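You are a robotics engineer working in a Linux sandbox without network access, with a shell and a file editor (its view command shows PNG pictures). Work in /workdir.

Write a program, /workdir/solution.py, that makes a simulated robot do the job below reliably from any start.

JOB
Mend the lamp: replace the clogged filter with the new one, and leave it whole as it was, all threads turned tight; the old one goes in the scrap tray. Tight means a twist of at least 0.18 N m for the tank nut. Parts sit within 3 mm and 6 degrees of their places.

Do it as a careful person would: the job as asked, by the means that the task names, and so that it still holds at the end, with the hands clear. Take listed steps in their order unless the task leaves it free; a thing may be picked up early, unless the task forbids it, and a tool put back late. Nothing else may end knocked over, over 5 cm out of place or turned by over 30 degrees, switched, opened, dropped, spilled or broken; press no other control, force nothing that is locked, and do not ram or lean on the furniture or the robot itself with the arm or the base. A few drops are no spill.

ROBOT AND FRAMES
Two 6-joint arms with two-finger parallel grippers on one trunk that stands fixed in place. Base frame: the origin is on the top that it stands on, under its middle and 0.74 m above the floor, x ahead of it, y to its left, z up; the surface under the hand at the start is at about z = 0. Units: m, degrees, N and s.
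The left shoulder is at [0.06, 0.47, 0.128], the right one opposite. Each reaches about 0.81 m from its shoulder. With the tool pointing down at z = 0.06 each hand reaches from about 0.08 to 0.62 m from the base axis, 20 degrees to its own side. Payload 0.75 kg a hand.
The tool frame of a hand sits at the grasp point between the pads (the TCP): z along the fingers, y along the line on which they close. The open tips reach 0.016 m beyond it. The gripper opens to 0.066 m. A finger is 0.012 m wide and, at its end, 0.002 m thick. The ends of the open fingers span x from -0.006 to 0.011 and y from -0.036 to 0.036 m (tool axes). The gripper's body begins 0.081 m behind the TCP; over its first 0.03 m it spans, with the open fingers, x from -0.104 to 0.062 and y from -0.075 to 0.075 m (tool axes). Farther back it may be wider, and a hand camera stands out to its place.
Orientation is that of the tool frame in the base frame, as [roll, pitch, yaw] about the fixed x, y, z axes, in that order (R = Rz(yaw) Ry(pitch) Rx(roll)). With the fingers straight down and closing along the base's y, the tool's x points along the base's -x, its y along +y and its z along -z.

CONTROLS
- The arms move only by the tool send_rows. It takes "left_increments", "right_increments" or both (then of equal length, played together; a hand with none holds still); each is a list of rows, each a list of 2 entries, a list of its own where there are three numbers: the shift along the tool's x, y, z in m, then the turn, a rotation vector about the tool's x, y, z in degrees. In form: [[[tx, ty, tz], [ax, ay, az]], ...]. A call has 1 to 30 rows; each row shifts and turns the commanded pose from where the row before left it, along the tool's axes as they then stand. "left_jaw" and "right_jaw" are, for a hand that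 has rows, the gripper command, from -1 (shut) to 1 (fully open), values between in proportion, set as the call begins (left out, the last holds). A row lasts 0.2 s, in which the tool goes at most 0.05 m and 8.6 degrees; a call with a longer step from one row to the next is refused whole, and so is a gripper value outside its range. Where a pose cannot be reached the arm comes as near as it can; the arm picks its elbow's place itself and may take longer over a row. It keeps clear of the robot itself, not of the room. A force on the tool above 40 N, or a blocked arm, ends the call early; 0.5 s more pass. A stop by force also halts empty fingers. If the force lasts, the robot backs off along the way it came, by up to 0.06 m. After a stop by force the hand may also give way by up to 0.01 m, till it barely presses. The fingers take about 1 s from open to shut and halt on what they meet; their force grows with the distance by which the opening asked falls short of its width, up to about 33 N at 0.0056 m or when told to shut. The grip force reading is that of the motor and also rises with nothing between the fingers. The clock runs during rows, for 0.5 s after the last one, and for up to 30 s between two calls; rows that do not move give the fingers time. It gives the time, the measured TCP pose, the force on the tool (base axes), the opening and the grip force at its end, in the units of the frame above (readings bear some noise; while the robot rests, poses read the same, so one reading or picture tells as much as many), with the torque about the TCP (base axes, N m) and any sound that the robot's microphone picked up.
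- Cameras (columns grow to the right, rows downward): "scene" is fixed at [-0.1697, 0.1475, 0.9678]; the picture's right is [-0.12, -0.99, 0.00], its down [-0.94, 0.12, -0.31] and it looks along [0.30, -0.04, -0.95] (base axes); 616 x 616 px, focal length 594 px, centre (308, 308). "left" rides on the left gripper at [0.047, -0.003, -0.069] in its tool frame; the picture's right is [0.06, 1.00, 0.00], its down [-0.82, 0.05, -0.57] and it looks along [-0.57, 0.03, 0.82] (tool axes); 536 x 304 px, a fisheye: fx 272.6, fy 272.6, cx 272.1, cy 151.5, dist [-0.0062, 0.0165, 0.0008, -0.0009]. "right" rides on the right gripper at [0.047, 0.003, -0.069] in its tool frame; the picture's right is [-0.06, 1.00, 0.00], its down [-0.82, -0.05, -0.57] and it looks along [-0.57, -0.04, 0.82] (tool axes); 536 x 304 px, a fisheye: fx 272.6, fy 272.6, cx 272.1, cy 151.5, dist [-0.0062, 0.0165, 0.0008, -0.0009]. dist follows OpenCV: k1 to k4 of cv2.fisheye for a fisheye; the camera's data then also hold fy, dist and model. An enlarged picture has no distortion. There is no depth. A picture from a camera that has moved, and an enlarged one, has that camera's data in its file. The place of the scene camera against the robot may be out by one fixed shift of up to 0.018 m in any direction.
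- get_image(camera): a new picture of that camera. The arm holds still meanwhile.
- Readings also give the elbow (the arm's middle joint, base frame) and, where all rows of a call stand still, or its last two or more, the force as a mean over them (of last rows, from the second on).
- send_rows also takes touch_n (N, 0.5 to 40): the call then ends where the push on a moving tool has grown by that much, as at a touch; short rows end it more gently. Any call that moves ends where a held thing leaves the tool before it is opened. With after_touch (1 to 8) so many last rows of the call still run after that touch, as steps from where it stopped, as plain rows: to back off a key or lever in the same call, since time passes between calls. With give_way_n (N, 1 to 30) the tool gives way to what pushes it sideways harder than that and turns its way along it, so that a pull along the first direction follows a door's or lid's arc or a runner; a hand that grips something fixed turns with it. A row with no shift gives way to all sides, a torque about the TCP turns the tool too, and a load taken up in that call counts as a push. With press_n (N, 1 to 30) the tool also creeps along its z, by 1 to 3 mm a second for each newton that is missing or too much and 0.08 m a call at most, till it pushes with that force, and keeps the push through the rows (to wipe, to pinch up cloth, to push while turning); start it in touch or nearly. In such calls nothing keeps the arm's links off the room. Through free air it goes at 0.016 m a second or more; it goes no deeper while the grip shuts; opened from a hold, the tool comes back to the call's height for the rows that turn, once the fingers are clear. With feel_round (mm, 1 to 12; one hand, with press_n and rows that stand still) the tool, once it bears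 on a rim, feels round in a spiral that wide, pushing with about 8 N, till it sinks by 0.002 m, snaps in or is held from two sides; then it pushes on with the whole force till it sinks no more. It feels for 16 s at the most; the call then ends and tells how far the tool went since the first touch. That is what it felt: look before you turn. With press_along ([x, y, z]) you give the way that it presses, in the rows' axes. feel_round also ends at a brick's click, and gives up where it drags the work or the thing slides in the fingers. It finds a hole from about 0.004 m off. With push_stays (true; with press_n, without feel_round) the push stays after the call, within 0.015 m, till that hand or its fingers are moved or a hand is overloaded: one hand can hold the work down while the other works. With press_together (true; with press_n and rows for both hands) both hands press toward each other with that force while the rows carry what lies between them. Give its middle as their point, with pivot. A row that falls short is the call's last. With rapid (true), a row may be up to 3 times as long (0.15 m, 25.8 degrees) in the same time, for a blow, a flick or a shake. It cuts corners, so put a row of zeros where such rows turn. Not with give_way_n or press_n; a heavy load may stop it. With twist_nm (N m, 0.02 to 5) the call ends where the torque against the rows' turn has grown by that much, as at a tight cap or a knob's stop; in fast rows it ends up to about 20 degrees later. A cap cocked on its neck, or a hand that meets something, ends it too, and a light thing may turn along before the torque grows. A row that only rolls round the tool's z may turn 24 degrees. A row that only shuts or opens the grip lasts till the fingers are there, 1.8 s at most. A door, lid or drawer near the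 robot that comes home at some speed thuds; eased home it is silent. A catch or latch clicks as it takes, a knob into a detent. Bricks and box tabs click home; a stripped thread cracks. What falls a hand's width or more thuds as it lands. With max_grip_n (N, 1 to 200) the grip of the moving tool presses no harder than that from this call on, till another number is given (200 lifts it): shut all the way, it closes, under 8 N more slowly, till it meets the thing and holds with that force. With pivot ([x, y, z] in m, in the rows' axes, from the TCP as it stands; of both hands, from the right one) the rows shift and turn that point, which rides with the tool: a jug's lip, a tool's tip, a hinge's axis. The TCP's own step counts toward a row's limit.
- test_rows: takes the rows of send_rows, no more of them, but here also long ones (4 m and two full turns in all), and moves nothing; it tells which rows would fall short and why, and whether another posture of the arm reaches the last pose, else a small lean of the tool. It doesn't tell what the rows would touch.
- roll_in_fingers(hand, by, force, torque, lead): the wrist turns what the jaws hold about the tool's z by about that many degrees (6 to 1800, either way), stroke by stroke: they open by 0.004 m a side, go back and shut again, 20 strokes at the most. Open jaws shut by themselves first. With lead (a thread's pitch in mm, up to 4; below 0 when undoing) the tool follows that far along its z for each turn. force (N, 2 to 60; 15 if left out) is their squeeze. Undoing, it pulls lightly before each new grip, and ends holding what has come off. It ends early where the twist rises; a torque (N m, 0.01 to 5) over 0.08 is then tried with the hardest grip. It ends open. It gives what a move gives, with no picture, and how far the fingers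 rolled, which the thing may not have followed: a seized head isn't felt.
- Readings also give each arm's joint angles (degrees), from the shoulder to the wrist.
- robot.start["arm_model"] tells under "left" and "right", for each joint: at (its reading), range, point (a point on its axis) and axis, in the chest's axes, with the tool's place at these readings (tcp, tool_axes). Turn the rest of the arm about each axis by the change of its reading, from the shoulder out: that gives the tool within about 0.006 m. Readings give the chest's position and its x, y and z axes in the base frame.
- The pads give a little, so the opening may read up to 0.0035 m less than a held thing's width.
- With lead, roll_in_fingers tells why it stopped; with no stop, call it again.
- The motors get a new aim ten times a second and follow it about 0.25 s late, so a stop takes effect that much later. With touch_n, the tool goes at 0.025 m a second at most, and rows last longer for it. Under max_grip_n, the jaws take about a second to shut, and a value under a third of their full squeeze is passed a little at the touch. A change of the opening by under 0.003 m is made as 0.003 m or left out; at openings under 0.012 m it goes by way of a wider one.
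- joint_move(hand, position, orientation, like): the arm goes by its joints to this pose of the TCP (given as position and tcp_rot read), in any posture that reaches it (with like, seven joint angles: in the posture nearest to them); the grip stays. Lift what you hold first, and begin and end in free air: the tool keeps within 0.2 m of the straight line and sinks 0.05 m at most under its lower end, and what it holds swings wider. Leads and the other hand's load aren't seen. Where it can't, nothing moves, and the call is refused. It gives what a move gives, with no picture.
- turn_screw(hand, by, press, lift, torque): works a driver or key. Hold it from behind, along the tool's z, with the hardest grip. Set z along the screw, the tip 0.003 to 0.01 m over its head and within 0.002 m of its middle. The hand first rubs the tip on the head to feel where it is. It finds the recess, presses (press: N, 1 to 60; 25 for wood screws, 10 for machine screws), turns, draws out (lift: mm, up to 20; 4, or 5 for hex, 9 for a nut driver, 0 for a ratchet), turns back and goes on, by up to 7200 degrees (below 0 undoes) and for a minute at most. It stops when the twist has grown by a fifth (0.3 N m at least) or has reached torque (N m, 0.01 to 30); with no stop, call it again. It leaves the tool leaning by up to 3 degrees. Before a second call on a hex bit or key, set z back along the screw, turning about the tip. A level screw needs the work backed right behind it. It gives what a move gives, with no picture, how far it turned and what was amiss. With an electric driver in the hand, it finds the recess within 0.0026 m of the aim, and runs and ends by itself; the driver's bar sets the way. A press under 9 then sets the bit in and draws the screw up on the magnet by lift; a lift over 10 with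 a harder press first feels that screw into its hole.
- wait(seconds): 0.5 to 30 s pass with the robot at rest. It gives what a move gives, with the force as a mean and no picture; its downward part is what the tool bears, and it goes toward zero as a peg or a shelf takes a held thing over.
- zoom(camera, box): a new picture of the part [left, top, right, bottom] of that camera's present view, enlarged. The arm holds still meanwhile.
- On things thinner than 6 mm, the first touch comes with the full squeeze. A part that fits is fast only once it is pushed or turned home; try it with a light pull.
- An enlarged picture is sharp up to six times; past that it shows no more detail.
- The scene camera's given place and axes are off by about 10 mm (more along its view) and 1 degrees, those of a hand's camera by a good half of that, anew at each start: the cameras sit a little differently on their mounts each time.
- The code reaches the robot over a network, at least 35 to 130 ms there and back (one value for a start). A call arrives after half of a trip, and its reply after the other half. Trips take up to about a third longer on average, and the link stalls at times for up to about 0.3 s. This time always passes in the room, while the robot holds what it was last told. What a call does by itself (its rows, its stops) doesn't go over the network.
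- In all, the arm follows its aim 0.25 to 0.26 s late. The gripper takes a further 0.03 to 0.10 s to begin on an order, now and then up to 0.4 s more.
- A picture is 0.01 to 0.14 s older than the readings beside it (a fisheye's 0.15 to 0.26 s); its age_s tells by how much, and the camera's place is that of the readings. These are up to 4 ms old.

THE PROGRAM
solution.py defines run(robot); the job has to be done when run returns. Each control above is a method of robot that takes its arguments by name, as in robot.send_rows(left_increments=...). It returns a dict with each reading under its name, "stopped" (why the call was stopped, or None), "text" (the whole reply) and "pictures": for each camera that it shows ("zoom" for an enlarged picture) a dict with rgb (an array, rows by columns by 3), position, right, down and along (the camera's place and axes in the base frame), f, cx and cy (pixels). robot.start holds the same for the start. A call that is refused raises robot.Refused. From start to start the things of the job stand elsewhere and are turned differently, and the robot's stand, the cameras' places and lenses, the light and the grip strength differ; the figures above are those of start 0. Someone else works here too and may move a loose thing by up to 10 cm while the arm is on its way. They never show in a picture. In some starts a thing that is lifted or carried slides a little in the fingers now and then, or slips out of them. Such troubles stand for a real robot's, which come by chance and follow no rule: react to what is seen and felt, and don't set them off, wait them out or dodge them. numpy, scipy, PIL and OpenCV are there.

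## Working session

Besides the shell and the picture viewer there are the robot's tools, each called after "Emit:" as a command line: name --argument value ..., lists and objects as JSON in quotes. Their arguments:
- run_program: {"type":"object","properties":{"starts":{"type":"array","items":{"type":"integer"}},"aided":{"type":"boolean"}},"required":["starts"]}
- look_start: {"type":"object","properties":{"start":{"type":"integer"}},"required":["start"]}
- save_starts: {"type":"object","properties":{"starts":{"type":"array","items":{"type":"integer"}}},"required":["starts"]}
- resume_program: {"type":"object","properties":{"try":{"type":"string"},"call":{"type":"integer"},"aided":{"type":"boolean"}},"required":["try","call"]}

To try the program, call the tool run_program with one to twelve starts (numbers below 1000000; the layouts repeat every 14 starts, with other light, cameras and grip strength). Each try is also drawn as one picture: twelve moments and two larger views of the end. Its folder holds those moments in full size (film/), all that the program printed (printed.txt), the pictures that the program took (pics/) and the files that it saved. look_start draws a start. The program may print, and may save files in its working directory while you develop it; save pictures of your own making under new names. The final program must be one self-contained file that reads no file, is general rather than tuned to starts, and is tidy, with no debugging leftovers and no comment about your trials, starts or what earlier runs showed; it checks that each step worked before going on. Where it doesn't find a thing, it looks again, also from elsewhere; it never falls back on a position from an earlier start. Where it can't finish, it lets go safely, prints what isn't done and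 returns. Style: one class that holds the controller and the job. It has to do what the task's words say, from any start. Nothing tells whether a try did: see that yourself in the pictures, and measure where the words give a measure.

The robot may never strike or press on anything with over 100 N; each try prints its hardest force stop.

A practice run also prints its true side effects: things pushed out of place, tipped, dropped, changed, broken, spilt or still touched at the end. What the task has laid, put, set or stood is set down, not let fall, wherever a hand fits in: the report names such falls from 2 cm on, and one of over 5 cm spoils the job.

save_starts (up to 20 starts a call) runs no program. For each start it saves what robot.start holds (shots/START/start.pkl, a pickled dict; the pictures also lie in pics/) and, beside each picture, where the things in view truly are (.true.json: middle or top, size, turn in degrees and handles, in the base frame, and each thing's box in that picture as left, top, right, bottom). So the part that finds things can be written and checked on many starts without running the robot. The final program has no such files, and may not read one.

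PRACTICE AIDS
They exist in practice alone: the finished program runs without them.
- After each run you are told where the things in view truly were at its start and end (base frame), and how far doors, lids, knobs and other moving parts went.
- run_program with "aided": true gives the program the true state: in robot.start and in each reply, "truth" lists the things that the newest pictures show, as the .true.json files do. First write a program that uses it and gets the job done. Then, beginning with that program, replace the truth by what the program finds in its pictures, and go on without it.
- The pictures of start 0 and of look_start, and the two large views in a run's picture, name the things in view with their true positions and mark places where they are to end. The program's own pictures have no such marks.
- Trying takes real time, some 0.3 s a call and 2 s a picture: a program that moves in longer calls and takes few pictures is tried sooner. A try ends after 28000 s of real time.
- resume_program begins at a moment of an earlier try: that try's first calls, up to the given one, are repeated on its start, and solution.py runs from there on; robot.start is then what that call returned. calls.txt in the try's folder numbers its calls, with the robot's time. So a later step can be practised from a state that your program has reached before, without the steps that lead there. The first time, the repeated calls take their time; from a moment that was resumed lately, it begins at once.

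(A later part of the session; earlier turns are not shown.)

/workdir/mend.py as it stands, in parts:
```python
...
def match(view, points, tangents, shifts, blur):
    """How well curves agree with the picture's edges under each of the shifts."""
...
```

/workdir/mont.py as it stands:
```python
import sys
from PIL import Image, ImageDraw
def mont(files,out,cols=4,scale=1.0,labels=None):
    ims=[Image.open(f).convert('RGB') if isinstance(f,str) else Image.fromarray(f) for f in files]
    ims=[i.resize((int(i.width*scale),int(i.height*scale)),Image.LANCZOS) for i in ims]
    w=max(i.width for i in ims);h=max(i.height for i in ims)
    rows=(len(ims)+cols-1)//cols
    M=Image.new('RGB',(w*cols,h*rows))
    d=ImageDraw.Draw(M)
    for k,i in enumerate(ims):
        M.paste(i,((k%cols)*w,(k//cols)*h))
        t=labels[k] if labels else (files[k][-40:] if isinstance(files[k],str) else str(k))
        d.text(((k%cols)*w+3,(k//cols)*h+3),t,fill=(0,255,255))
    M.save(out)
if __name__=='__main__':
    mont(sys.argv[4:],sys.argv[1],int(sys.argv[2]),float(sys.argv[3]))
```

```bash
cd /workdir && echo == 118; grep -B4 -A8 "cup does not stand" runs/038_start118/log.txt | grep -v "miss " | cut -c1-170; grep -B3 -A22 "old filter does not stand" runs/038_start118/log.txt | grep -v "miss " | cut -c1-170; echo == 119; grep -B26 -A10 "does not go down" runs/038_start119/log.txt | grep -v "miss \|hold" | cut -c1-170
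```

```text
== 118
563 n136 hold r | 0.77 [202.8 -24.  148.1] t[0.2 0.1] [ 0. -0. -0.]
567 n137 hold r | 0.85 [  21.6 -283.    31.8] t[-0.3  0.2] [-0.  -0.2 -1.5]
568 touch r p [  26.9 -282.4   27.6] F [-0.6  3.6 -2.4] Tz -0.01 w 43.9 g 9 -3.01 stopped in row 10 
572 n138 recognise r | 0.79 [  24.7 -282.3   10.1] t[-0.4 -0.3] cup 0.3
Setback: the cup does not stand where it was put.
572 RECOVER cart 197 -17 64 y-81 t0; watk 107 -268 49 y-172 t0; tant 20 -200 17 y9 t0; filp 12 -274 18 y-169 t0; filr 79 167 21 y167 t0; clor 197 -17 59 y-80 t0; [('left'
582 n139 recognise l | 0.73 [195.8 -23.4  -3. ] t[ 0.1 -0.1] lamp 1.0
589 n140 recognise r | 0.72 [  24.7 -282.9    9.1] t[-0.2 -0.1] cup 0.59
593 n141 track r | 0.15 [  30.6 -284.6   11.1] t[-0.3  0.3]
Setback: the cup is not where it was.
593 RECOVER cart 197 -17 64 y-81 t0; watk 107 -268 49 y-172 t0; tant 20 -200 17 y9 t0; filp 38 -257 18 y-169 t0; filr 79 167 21 y167 t0; clor 197 -17 59 y-80 t0; [('left'
601 n142 recognise l | 0.74 [195.7 -23.4  -3.5] t[ 0.1 -0.1] lamp 0.97
608 n143 recognise r | 0.39 [  47.7 -268.3   10.3] t[10.  5.] cup 0.6
748 n182 hold l | 0.61 [284.4 239.6  22. ] t[-0.3  0.1] [-0.3  0.4 -1.5]
749 touch l p [284.1 239.5  23.6] F [-2.4  3.6 -1.4] Tz -0.02 w 35.7 g 4 -0.14 stopped in row 9 (
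753 n183 recognise l | 0.80 [284.3 239.3   3.5] t[0.  0.4] old filter 0.32
Setback: the old filter does not stand where it was put.
753 RECOVER cart 197 -16 64 y-81 t0; watk 107 -268 49 y-172 t0; tant 20 -200 17 y9 t0; filp 100 -146 18 y-169 t0; filr 79 167 21 y167 t0; clor 283 242 15 y-177 t0; [('lef
763 n184 recognise l | 0.75 [195.6 -23.7  -3.4] t[0. 0.] lamp 1.0
766 n185 recognise l | 0.71 [285.2 237.7   3.1] t[-0.1  0.2] old filter 0.08
768 n186 recognise l | 0.16 [339.4 320.6 -14.7] t[ 0.1 -0.3] old filter 0.68
769 n187 recognise l | 0.16 [296.8 327.6 -16.2] t[0.  0.4] old filter 0.64
770 n188 recognise l | 0.28 [269.8 307.1   5.8] t[ 9.8 56.4] old filter 0.69
771 n189 recognise l | 0.16 [343.2 265.6  30.7] t[0.1 0.1] old filter 0.69
772 n190 recognise l | 0.18 [318.1 309.9  27.2] t[-0.5 -0. ] old filter 0.48
773 n191 recognise l | 0.16 [296.9 327.9 -16. ] t[ 0.  -0.3] old filter 0.66
777 n192 recognise l | 0.26 [-30.3   8.6  25.5] t[0. 0.] old filter 0.67
778 n193 recognise l | 0.54 [-14.9 -71.   22.4] t[57.1 -3.7] old filter 1.0
779 TEXT left hand out of reach, approached as far as the arm can: row 8 (row 8: the arm would meet the robot's body; short by 0.019 m and 2.0 degrees)
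781 n194 recognise l | 0.26 [-14.1 -53.5  12.7] t[-49.2 -29.4] old filter 1.0
783 n195 recognise l | 0.40 [-1.  -8.2 24.2] t[ 3.2 57.2] old filter 0.97
784 n196 recognise l | 0.19 [124.4 433.    6.6] t[ 0. -0.] old filter 0.7
785 n197 recognise l | 0.35 [-38.4  11.6  -2. ] t[57.2 -3.2] old filter 0.44
786 n198 recognise l | 0.22 [100.3 346.7  -5.1] t[ 0.1 -0. ] old filter 0.69
787 n199 recognise l | 0.50 [17.3  7.3  3.2] t[ 3.3 57.2] old filter 0.86
790 n200 recognise l | 0.53 [  8.1  25.  -12.4] t[ -3.2 -57.1] old filter 0.87
794 TEXT left hand out of reach, approached as far as the arm can: row 8 (row 8: the arm would meet the robot's body; short by 0.031 m and 4.0 degrees)
796 n201 recognise l | 0.39 [16.8 24.4  2.7] t[ -4.4 -57.1] old filter 0.84
798 n202 recognise l | 0.43 [-16.7   4.8   0.3] t[-57.2   3.3] old filter 0.72
== 119
657   M [  0.5  -1.8 143.1] [-0.1  0.5] [-0. -0. -0.] Fz 7 TRUE [  0.  -2. 144.] t0
658 n172 w 0.78 0.73 [  0.5  -1.8 143.1] [-0.   0.4]
659   M [  0.5  -1.8 143.1] [-0.   0.4] [-0. -0.  0.] Fz 7 TRUE [  0.  -2. 144.] t0
662 n174 w 0.75 0.72 [  1.   -0.2 135. ] [0.1 0.1]
663   M [  1.   -0.2 135. ] [0.1 0.2] [-0.  -0.1  0. ] Fz 7 TRUE [  1.   0. 136.] t0
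666 n176 w 0.75 0.69 [ -0.7   0.2 134.5] [0.5 0.1]
667   M [ -0.6   0.3 134.6] [0.5 0.2] [ 0. -0.  0.] Fz 3 TRUE [ -1.   0. 136.] t1
672 n177 recognise r | 0.61 [182.1 -49.9  -5.2] t[0.4 0.7] lamp 0.97
673 n179 w 0.75 0.69 [ -0.7   0.3 134.5] [0.5 0.1]
674   M [ -0.6   0.3 134.6] [0.5 0.1] [-0.  -0.1  0.1] Fz 3 TRUE [ -1.   0. 136.] t1
677 n181 w 0.75 0.72 [ -0.1   0.1 134.6] [0.3 0.5]
678   M [ -0.2   0.  134.5] [0.3 0.5] [-0.   0.3  0.2] Fz 6 TRUE [  0.   0. 136.] t0
681 n183 w 0.72 0.38 [  0.4  -0.5 119. ] [-1.4  1. ]
682   M [  0.3  -0.4 119.1] [-1.4  1.1] [ 0.  -0.3  0.1] Fz -3 TRUE [ -1.   3. 122.] t15
685 n185 w 0.72 0.44 [ -0.1   0.1 119. ] [1.3 2.2]
686   M [ -0.1  -0.  118.9] [1.3 2.2] [-0.  -0.1 -0.2] Fz 4 TRUE [  0.   2. 120.] t13
689 n187 w 0.72 0.40 [ -0.3   0.4 118.5] [ 0.3 -0.3]
690   M [ -0.4   0.4 118.5] [ 0.3 -0.3] [-0.   0.  -0.2] Fz 2 TRUE [  0.   1. 118.] t10
Setback: the new filter does not go down the rod.
690 RECOVER cart 186 -48 64 y-94 t0; watk 155 -283 49 y-3 t0; tant 113 -200 17 y-17 t0; filp 66 -176 18 y-12 t0; filr 186 -47 129 y-105 t10; clor 315 179 15 y5 t0; [('lef
700 n188 recognise r | 0.66 [188.5 -45.5  -0.4] t[-1.6  0.4] lamp 1.0
704 n189 recognise r | 0.69 [177.4 -39.5   2.3] t[ 0.7 -0.5] lamp 0.95
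708 n192 w 0.74 0.68 [  2.7   1.8 140.7] [-1.3  7.6]
709   M [  2.7   1.8 140.8] [-1.1  6.5] [-0.1 -0.  -0. ] Fz -6 TRUE [  2.   3. 141.] t8
Setback: the left hand cannot reach [ 0.2 -0.1  0.2].
709 RECOVER cart 186 -48 64 y-94 t0; watk 155 -283 49 y-3 t0; tant 113 -200 17 y-17 t0; filp 66 -176 18 y-12 t0; filr 188 -45 152 y-104 t8; clor 315 179 15 y5 t0; [('left
718 n193 recognise r | 0.65 [188.2 -45.5  -0.4] t[-1.6  0.3] lamp 1.0
```

```bash
cd /workdir && python3 mont.py m1.png 5 0.5 runs/038_start126/n062_*.jpg runs/038_start126/n064_*.jpg runs/038_start126/n084_*.jpg runs/038_start126/n088_*.jpg runs/038_start126/n071_*.jpg runs/038_start118/n138_*.jpg runs/038_start118/n183_*.jpg runs/038_start118/n185_*.jpg runs/038_start118/n193_*.jpg runs/038_start118/n200_*.jpg runs/038_start119/n181_*.jpg runs/038_start119/n183_*.jpg runs/038_start119/n185_*.jpg runs/038_start119/n187_*.jpg; grep -h "hold\|grasp" runs/038_start119/log.txt | sed -n '/^65/,$p' | head -12 | cut -c1-120; sed -n '678,690p' runs/038_start119/calls.txt | cut -c1-300
```

```text
651 n166 hold l | 0.68 [189.1 -47.7 148.9] t[-0.1 -0.7] [ 0.5 -0.5 -0.3]
652 n167 hold l | 0.72 [189.1 -47.7 148.9] t[-0.1 -0.7] [-0.  0.  0.]
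656 n169 hold l | 0.72 [187.9 -47.9 147.1] t[-0.   0.4] [ 0. -0.  0.]
658 n171 hold l | 0.73 [187.9 -47.8 147.2] t[-0.   0.4] [-0.  0.  0.]
662 n173 hold l | 0.72 [188.5 -46.4 139.1] t[0.1 0.2] [-0. -0. -0.]
666 n175 hold l | 0.69 [187.  -45.7 138.6] t[0.5 0.1] [ 0. -0. -0.]
673 n178 hold l | 0.69 [187.  -45.7 138.6] t[0.5 0.1] [-0.  0.  0.]
677 n180 hold l | 0.72 [187.3 -46.  138.5] t[0.3 0.5] [ 0. -0.  0.]
681 n182 hold l | 0.38 [187.5 -46.3 122.9] t[-1.4  1.1] [ 0.3 -2.6  0.8]
685 n184 hold l | 0.44 [187.1 -46.1 122.8] t[1.3 2.2] [-0.2  0.7  2. ]
689 n186 hold l | 0.40 [186.7 -45.6 122.5] t[ 0.3 -0.3] [-0.2  0.3  1.4]
707 n190 hold l | 0.48 [190.1 -43.8 144.3] t[-0.4  3.8] [ 0.2 -1.2 -0.2]
678 834.0 s zoom
679 835.7 s send_rows
680 836.8 s wait
681 836.9 s zoom
682 838.0 s zoom
683 840.3 s send_rows
684 841.4 s wait
685 841.4 s zoom
686 842.5 s zoom
687 844.1 s send_rows
688 845.1 s wait
689 845.2 s zoom
690 846.2 s zoom
```

View /workdir/m1.png

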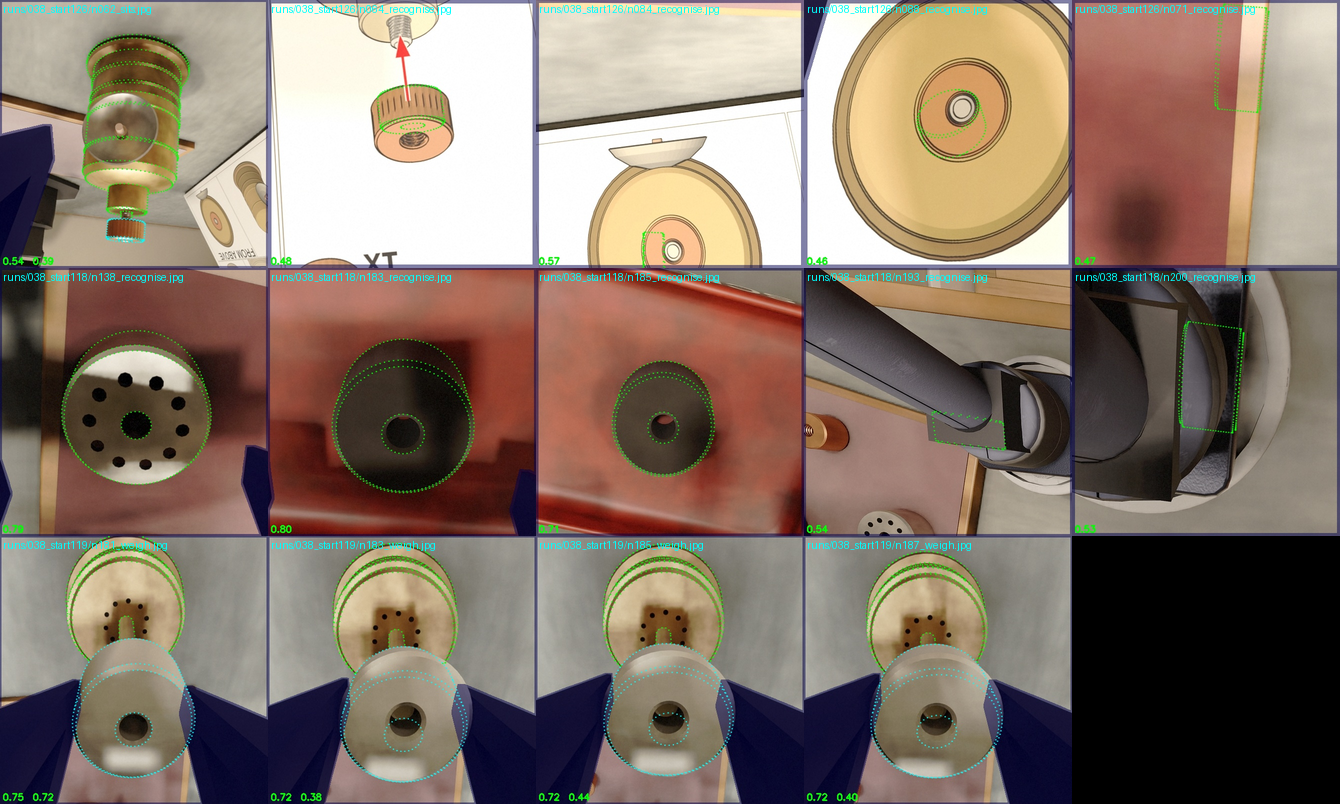

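```bash
cd /workdir && for r in 038_start117:tank 038_start125:nut 033_start104:nut; do f=runs/${r%%:*}/log.txt; n=$(grep -n "${r##*:} slipped" $f | tail -1 | cut -d: -f1); sed -n "$((n-3)),$((n+1))p" $f | cut -c1-280; echo; done; grep -h -B2 -A1 "slipped" runs/03[01]_start0/log.txt | cut -c1-250 | head -12; grep " align " runs/038_*/log.txt | sed 's/runs.038_start//;s/.log.txt//;s/ p .* g [0-9-]* / /' | cut -c1-60; grep -h " sits " runs/038_*/log.txt | cut -c1-150 | awk '$(NF-1)>100'
```

```text
1219 n325 hold r | 0.49 [ 122.2 -194.7   35.8] t[-0.6 -0.3] [0.  0.6 0.8]
1223 n326 recognise l | 0.48 [167.3 -69.6   3.2] t[-0.9  2.1] lamp 0.85
1224 TEXT stopped in row 5 (right hand): the held thing left the tool; the commanded pose is now the measured one
Setback: the tank slipped out of the fingers.
1224 RECOVER cart 153 -62 64 y-69 t0; watk 124 -184 49 y-71 t0; tant 53 -234 17 y136 t0; filp 154 -62 64 y-74 t0; filr 153 -62 59 y106 t0; clor 248 191 15 y-72 t0; [('left', array([ 95. ,  96.9, 133.4])), ('right', array([ 124.1, -194.9,  218.7]))]

1408 n395 track r | 0.63 [  29.8 -219.5   12.6] t[-0.1 -0.1]
   miss [ 0.9  0.1 -0.2] 0.55
1410 TEXT stopped in row 3 (right hand): the held thing left the tool; the commanded pose is now the measured one
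Setback: the nut slipped out of the fingers.
1410 RECOVER cart 100 67 64 y-75 t0; watk 95 66 79 y-76 t0; tant 40 -231 17 y104 t0; filp 99 67 64 y-75 t0; filr 99 67 59 y-9 t0; clor 298 178 15 y-104 t0; [('left', array([119.8, 239.6, 240.7])), ('right', array([  29.9, -222.8,   58.4]))]

317 n66 w 0.65 0.61 [ -0.6  -0.6 130.6] [-0.1 -0.2]
317   M [ -0.5  -1.2 130.5] [-0.1  0.4] [-2.  -1.1  0.3] Fz -7 TRUE [  0.  -1. 131.] t1
318 TEXT stopped in row 5 (right hand): the held thing left the tool; the commanded pose is now the measured one
Setback: the nut slipped out of the fingers.
318 RECOVER cart 197 -17 64 y-80 t0; watk 192 -18 79 y-80 t0; tant 197 -17 133 y46 t0; filr 79 167 21 y167 t0; [('left', array([176.6, 143.1, 134.4])), ('right', array([204.3, -24.8, 172.1]))]

351 n70 W 0.61 0.46 lamp [ 0.  -0.3 -0.2] [ 0.2 -0.2] seen [ -0.2  -0.5 144.1] [0.1 0.2] [ -0.1  -1.1 144. ] [0.  0.2] Fz -10
352 n71 hold r | 0.75 [160.2 -22.9 143.6] t[0.1 0.7] [-0.   0.2  0.1]
Setback: the tank slipped out of the fingers.
353 RECOVER stopped in row 6 (right hand): the held thing left the tool; the commanded pose is now the measured one stopped in row 6 (right hand): the held thing left the tool; the commanded  cart 164 -27 64 y-156 t0; watk 142 -91 44 y-133 t10; tant 
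114:1034 align r [-0. -0.  0.] 17.2 2.78 times; it has
114:1063 align r [-0. -0.  0.] -0.27 2.77 times; it has
114:1416 align r [ 3.4 14.4  0. ] 4.37 2.76 times; it has
114:1441 align r [-0.8  0.7  0. ] 0.1 2.74 times; it has
115:963 align r [ 0. -0.  0.] 1.34 2.68 times; it has
115:1307 align r [2.7 1.2 0. ] -1.44 2.68 times; it has
115:1335 align r [2.  0.3 0. ] -0.16 2.71 times; it has
116:967 align r [ 0. -0.  0.] 0.39 2.75 times; it has
116:1301 align r [-0.5  1.8  0. ] 1.81 2.75 times; it has
117:1306 align r [0. 0. 0.] 4.01 2.82 times; it has
117:1326 align r [0. 0. 0.] -0.34 2.82 times; it has
117:1652 align r [3.4 3.1 0. ] -14.61 2.82 times; it has
117:1671 align r [4.  1.3 0. ] -0.37 2.82 times; it has
117:1693 align r [2.4 3.  0. ] 0.77 2.82 times; it has
117:1715 align r [0.8 4.  0. ] 1.35 2.79 times; it has
125:1311 align l [ 0. -0.  0.] -7.32 2.79 times; it has
125:1337 align l [-0. -0.  0.] -2.64 2.82 times; it has
125:1359 align l [ 0. -0.  0.] -0.02 2.75 times; it has
125:1803 align r [ 4.3 -0.5  0. ] -10.57 2.52 times; it has
125:1823 align r [ 2.2 -0.5  0. ] 0.45 2.58 times; it has
125:1846 align r [1.4 4.  0. ] 1.31 2.58 times; it has
125:1869 align r [1.9 7.2 0. ] 1.53 2.61 times; it has
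353 n72 sits l | 0.49 [136.7 -56.6  -5.6] t[1.8 1.7] | 0.40 [139.9 -53.1 119.5] t[2.  2.2] 125.18 0.91
401 n92 sits l | 0.68 [95.8 62.1 -0.5] t[-1.9  0.3] | 0.51 [ 91.4  62.7 124.8] t[-1.9  0.4] 125.38 0.73
307 n62 sits l | 0.54 [165.  -25.9  -1.7] t[-2.   0.5] | 0.39 [161.4 -25.7 122.9] t[-2.   0.4] 124.67 0.88
```

```bash
cd /workdir && cat > t2.py <<'EOF'
import re,glob,sys,numpy as np
np.set_printoptions(precision=1,suppress=True,linewidth=200)
mouth={'scrap tray':('filter',128),'filter on':('cup',114),'cup back':('tank',95),'tank as it was':('nut',128)}
out={}
for f in sorted(glob.glob(sys.argv[1]+'/log.txt')):
    cur=None;prev=None
    for l in open(f):
        if 'DONE' in l:
            cur=next((v for k,v in mouth.items() if k in l),None);prev=None
        m=re.match(r'\d+   M \[([^\]]*)\]',l)
        if m and cur:
            v=np.array(m[1].split(),float)
            if prev is not None and prev[2]>cur[1]>=v[2]: out.setdefault(cur[0],[]).append('%s:%.1f>%.1f(%.0f)'%(f[-11:-8],np.hypot(*prev[:2]),np.hypot(*v[:2]),prev[2]-v[2]))
            prev=v
for k,v in out.items(): print(k,' '.join(v))
EOF
python3 t2.py 'runs/03[678]_*'
```

```text
filter 105:0.1>0.4(8) 106:0.2>2.9(8) 103:0.7>0.6(13) 107:0.3>1.8(9) 108:0.5>1.1(12) 109:0.5>0.8(8) 110:0.5>0.4(9) 111:0.2>3.9(7) 112:0.4>1.9(10) 113:0.4>1.1(9) 114:0.5>1.1(11) 115:0.4>0.8(7) 116:0.4>0.6(13) 117:0.5>0.7(8) 119:0.2>0.5(15) 125:0.4>0.8(11)
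cup 105:0.5>0.7(9) 106:0.5>0.4(10) 103:2.5>2.3(4) 103:0.4>0.5(10) 107:0.5>1.0(7) 108:0.7>1.1(8) 109:0.2>0.4(10) 110:0.4>1.9(7) 111:0.0>0.8(8) 112:0.1>0.6(12) 113:0.4>2.0(4) 114:0.2>0.6(8) 115:0.8>0.4(11) 116:0.1>0.5(10) 117:0.3>0.9(12) 125:0.2>0.5(15)
tank 105:0.6>0.7(12) 106:0.4>0.0(8) 103:1.1>0.6(17) 107:0.7>1.9(9) 108:0.4>1.6(8) 109:0.5>1.7(12) 110:0.6>1.0(12) 111:0.6>0.4(11) 112:0.7>1.3(10) 113:0.4>1.1(10) 114:0.1>2.6(9) 115:0.7>1.2(9) 116:0.9>0.9(11) 117:0.4>0.4(12) 125:0.9>3.7(6)
nut 105:0.2>0.0(10) 106:0.4>1.3(4) 103:0.4>0.0(9) 107:0.8>0.9(10) 108:0.2>0.5(8) 109:0.4>0.3(9) 110:0.8>0.6(9) 111:0.4>0.3(6) 112:0.4>0.5(8) 113:0.4>0.4(9) 114:0.3>0.4(7) 115:0.7>0.5(7) 116:0.5>0.5(9) 117:0.3>0.2(8) 125:0.2>0.5(7)
```

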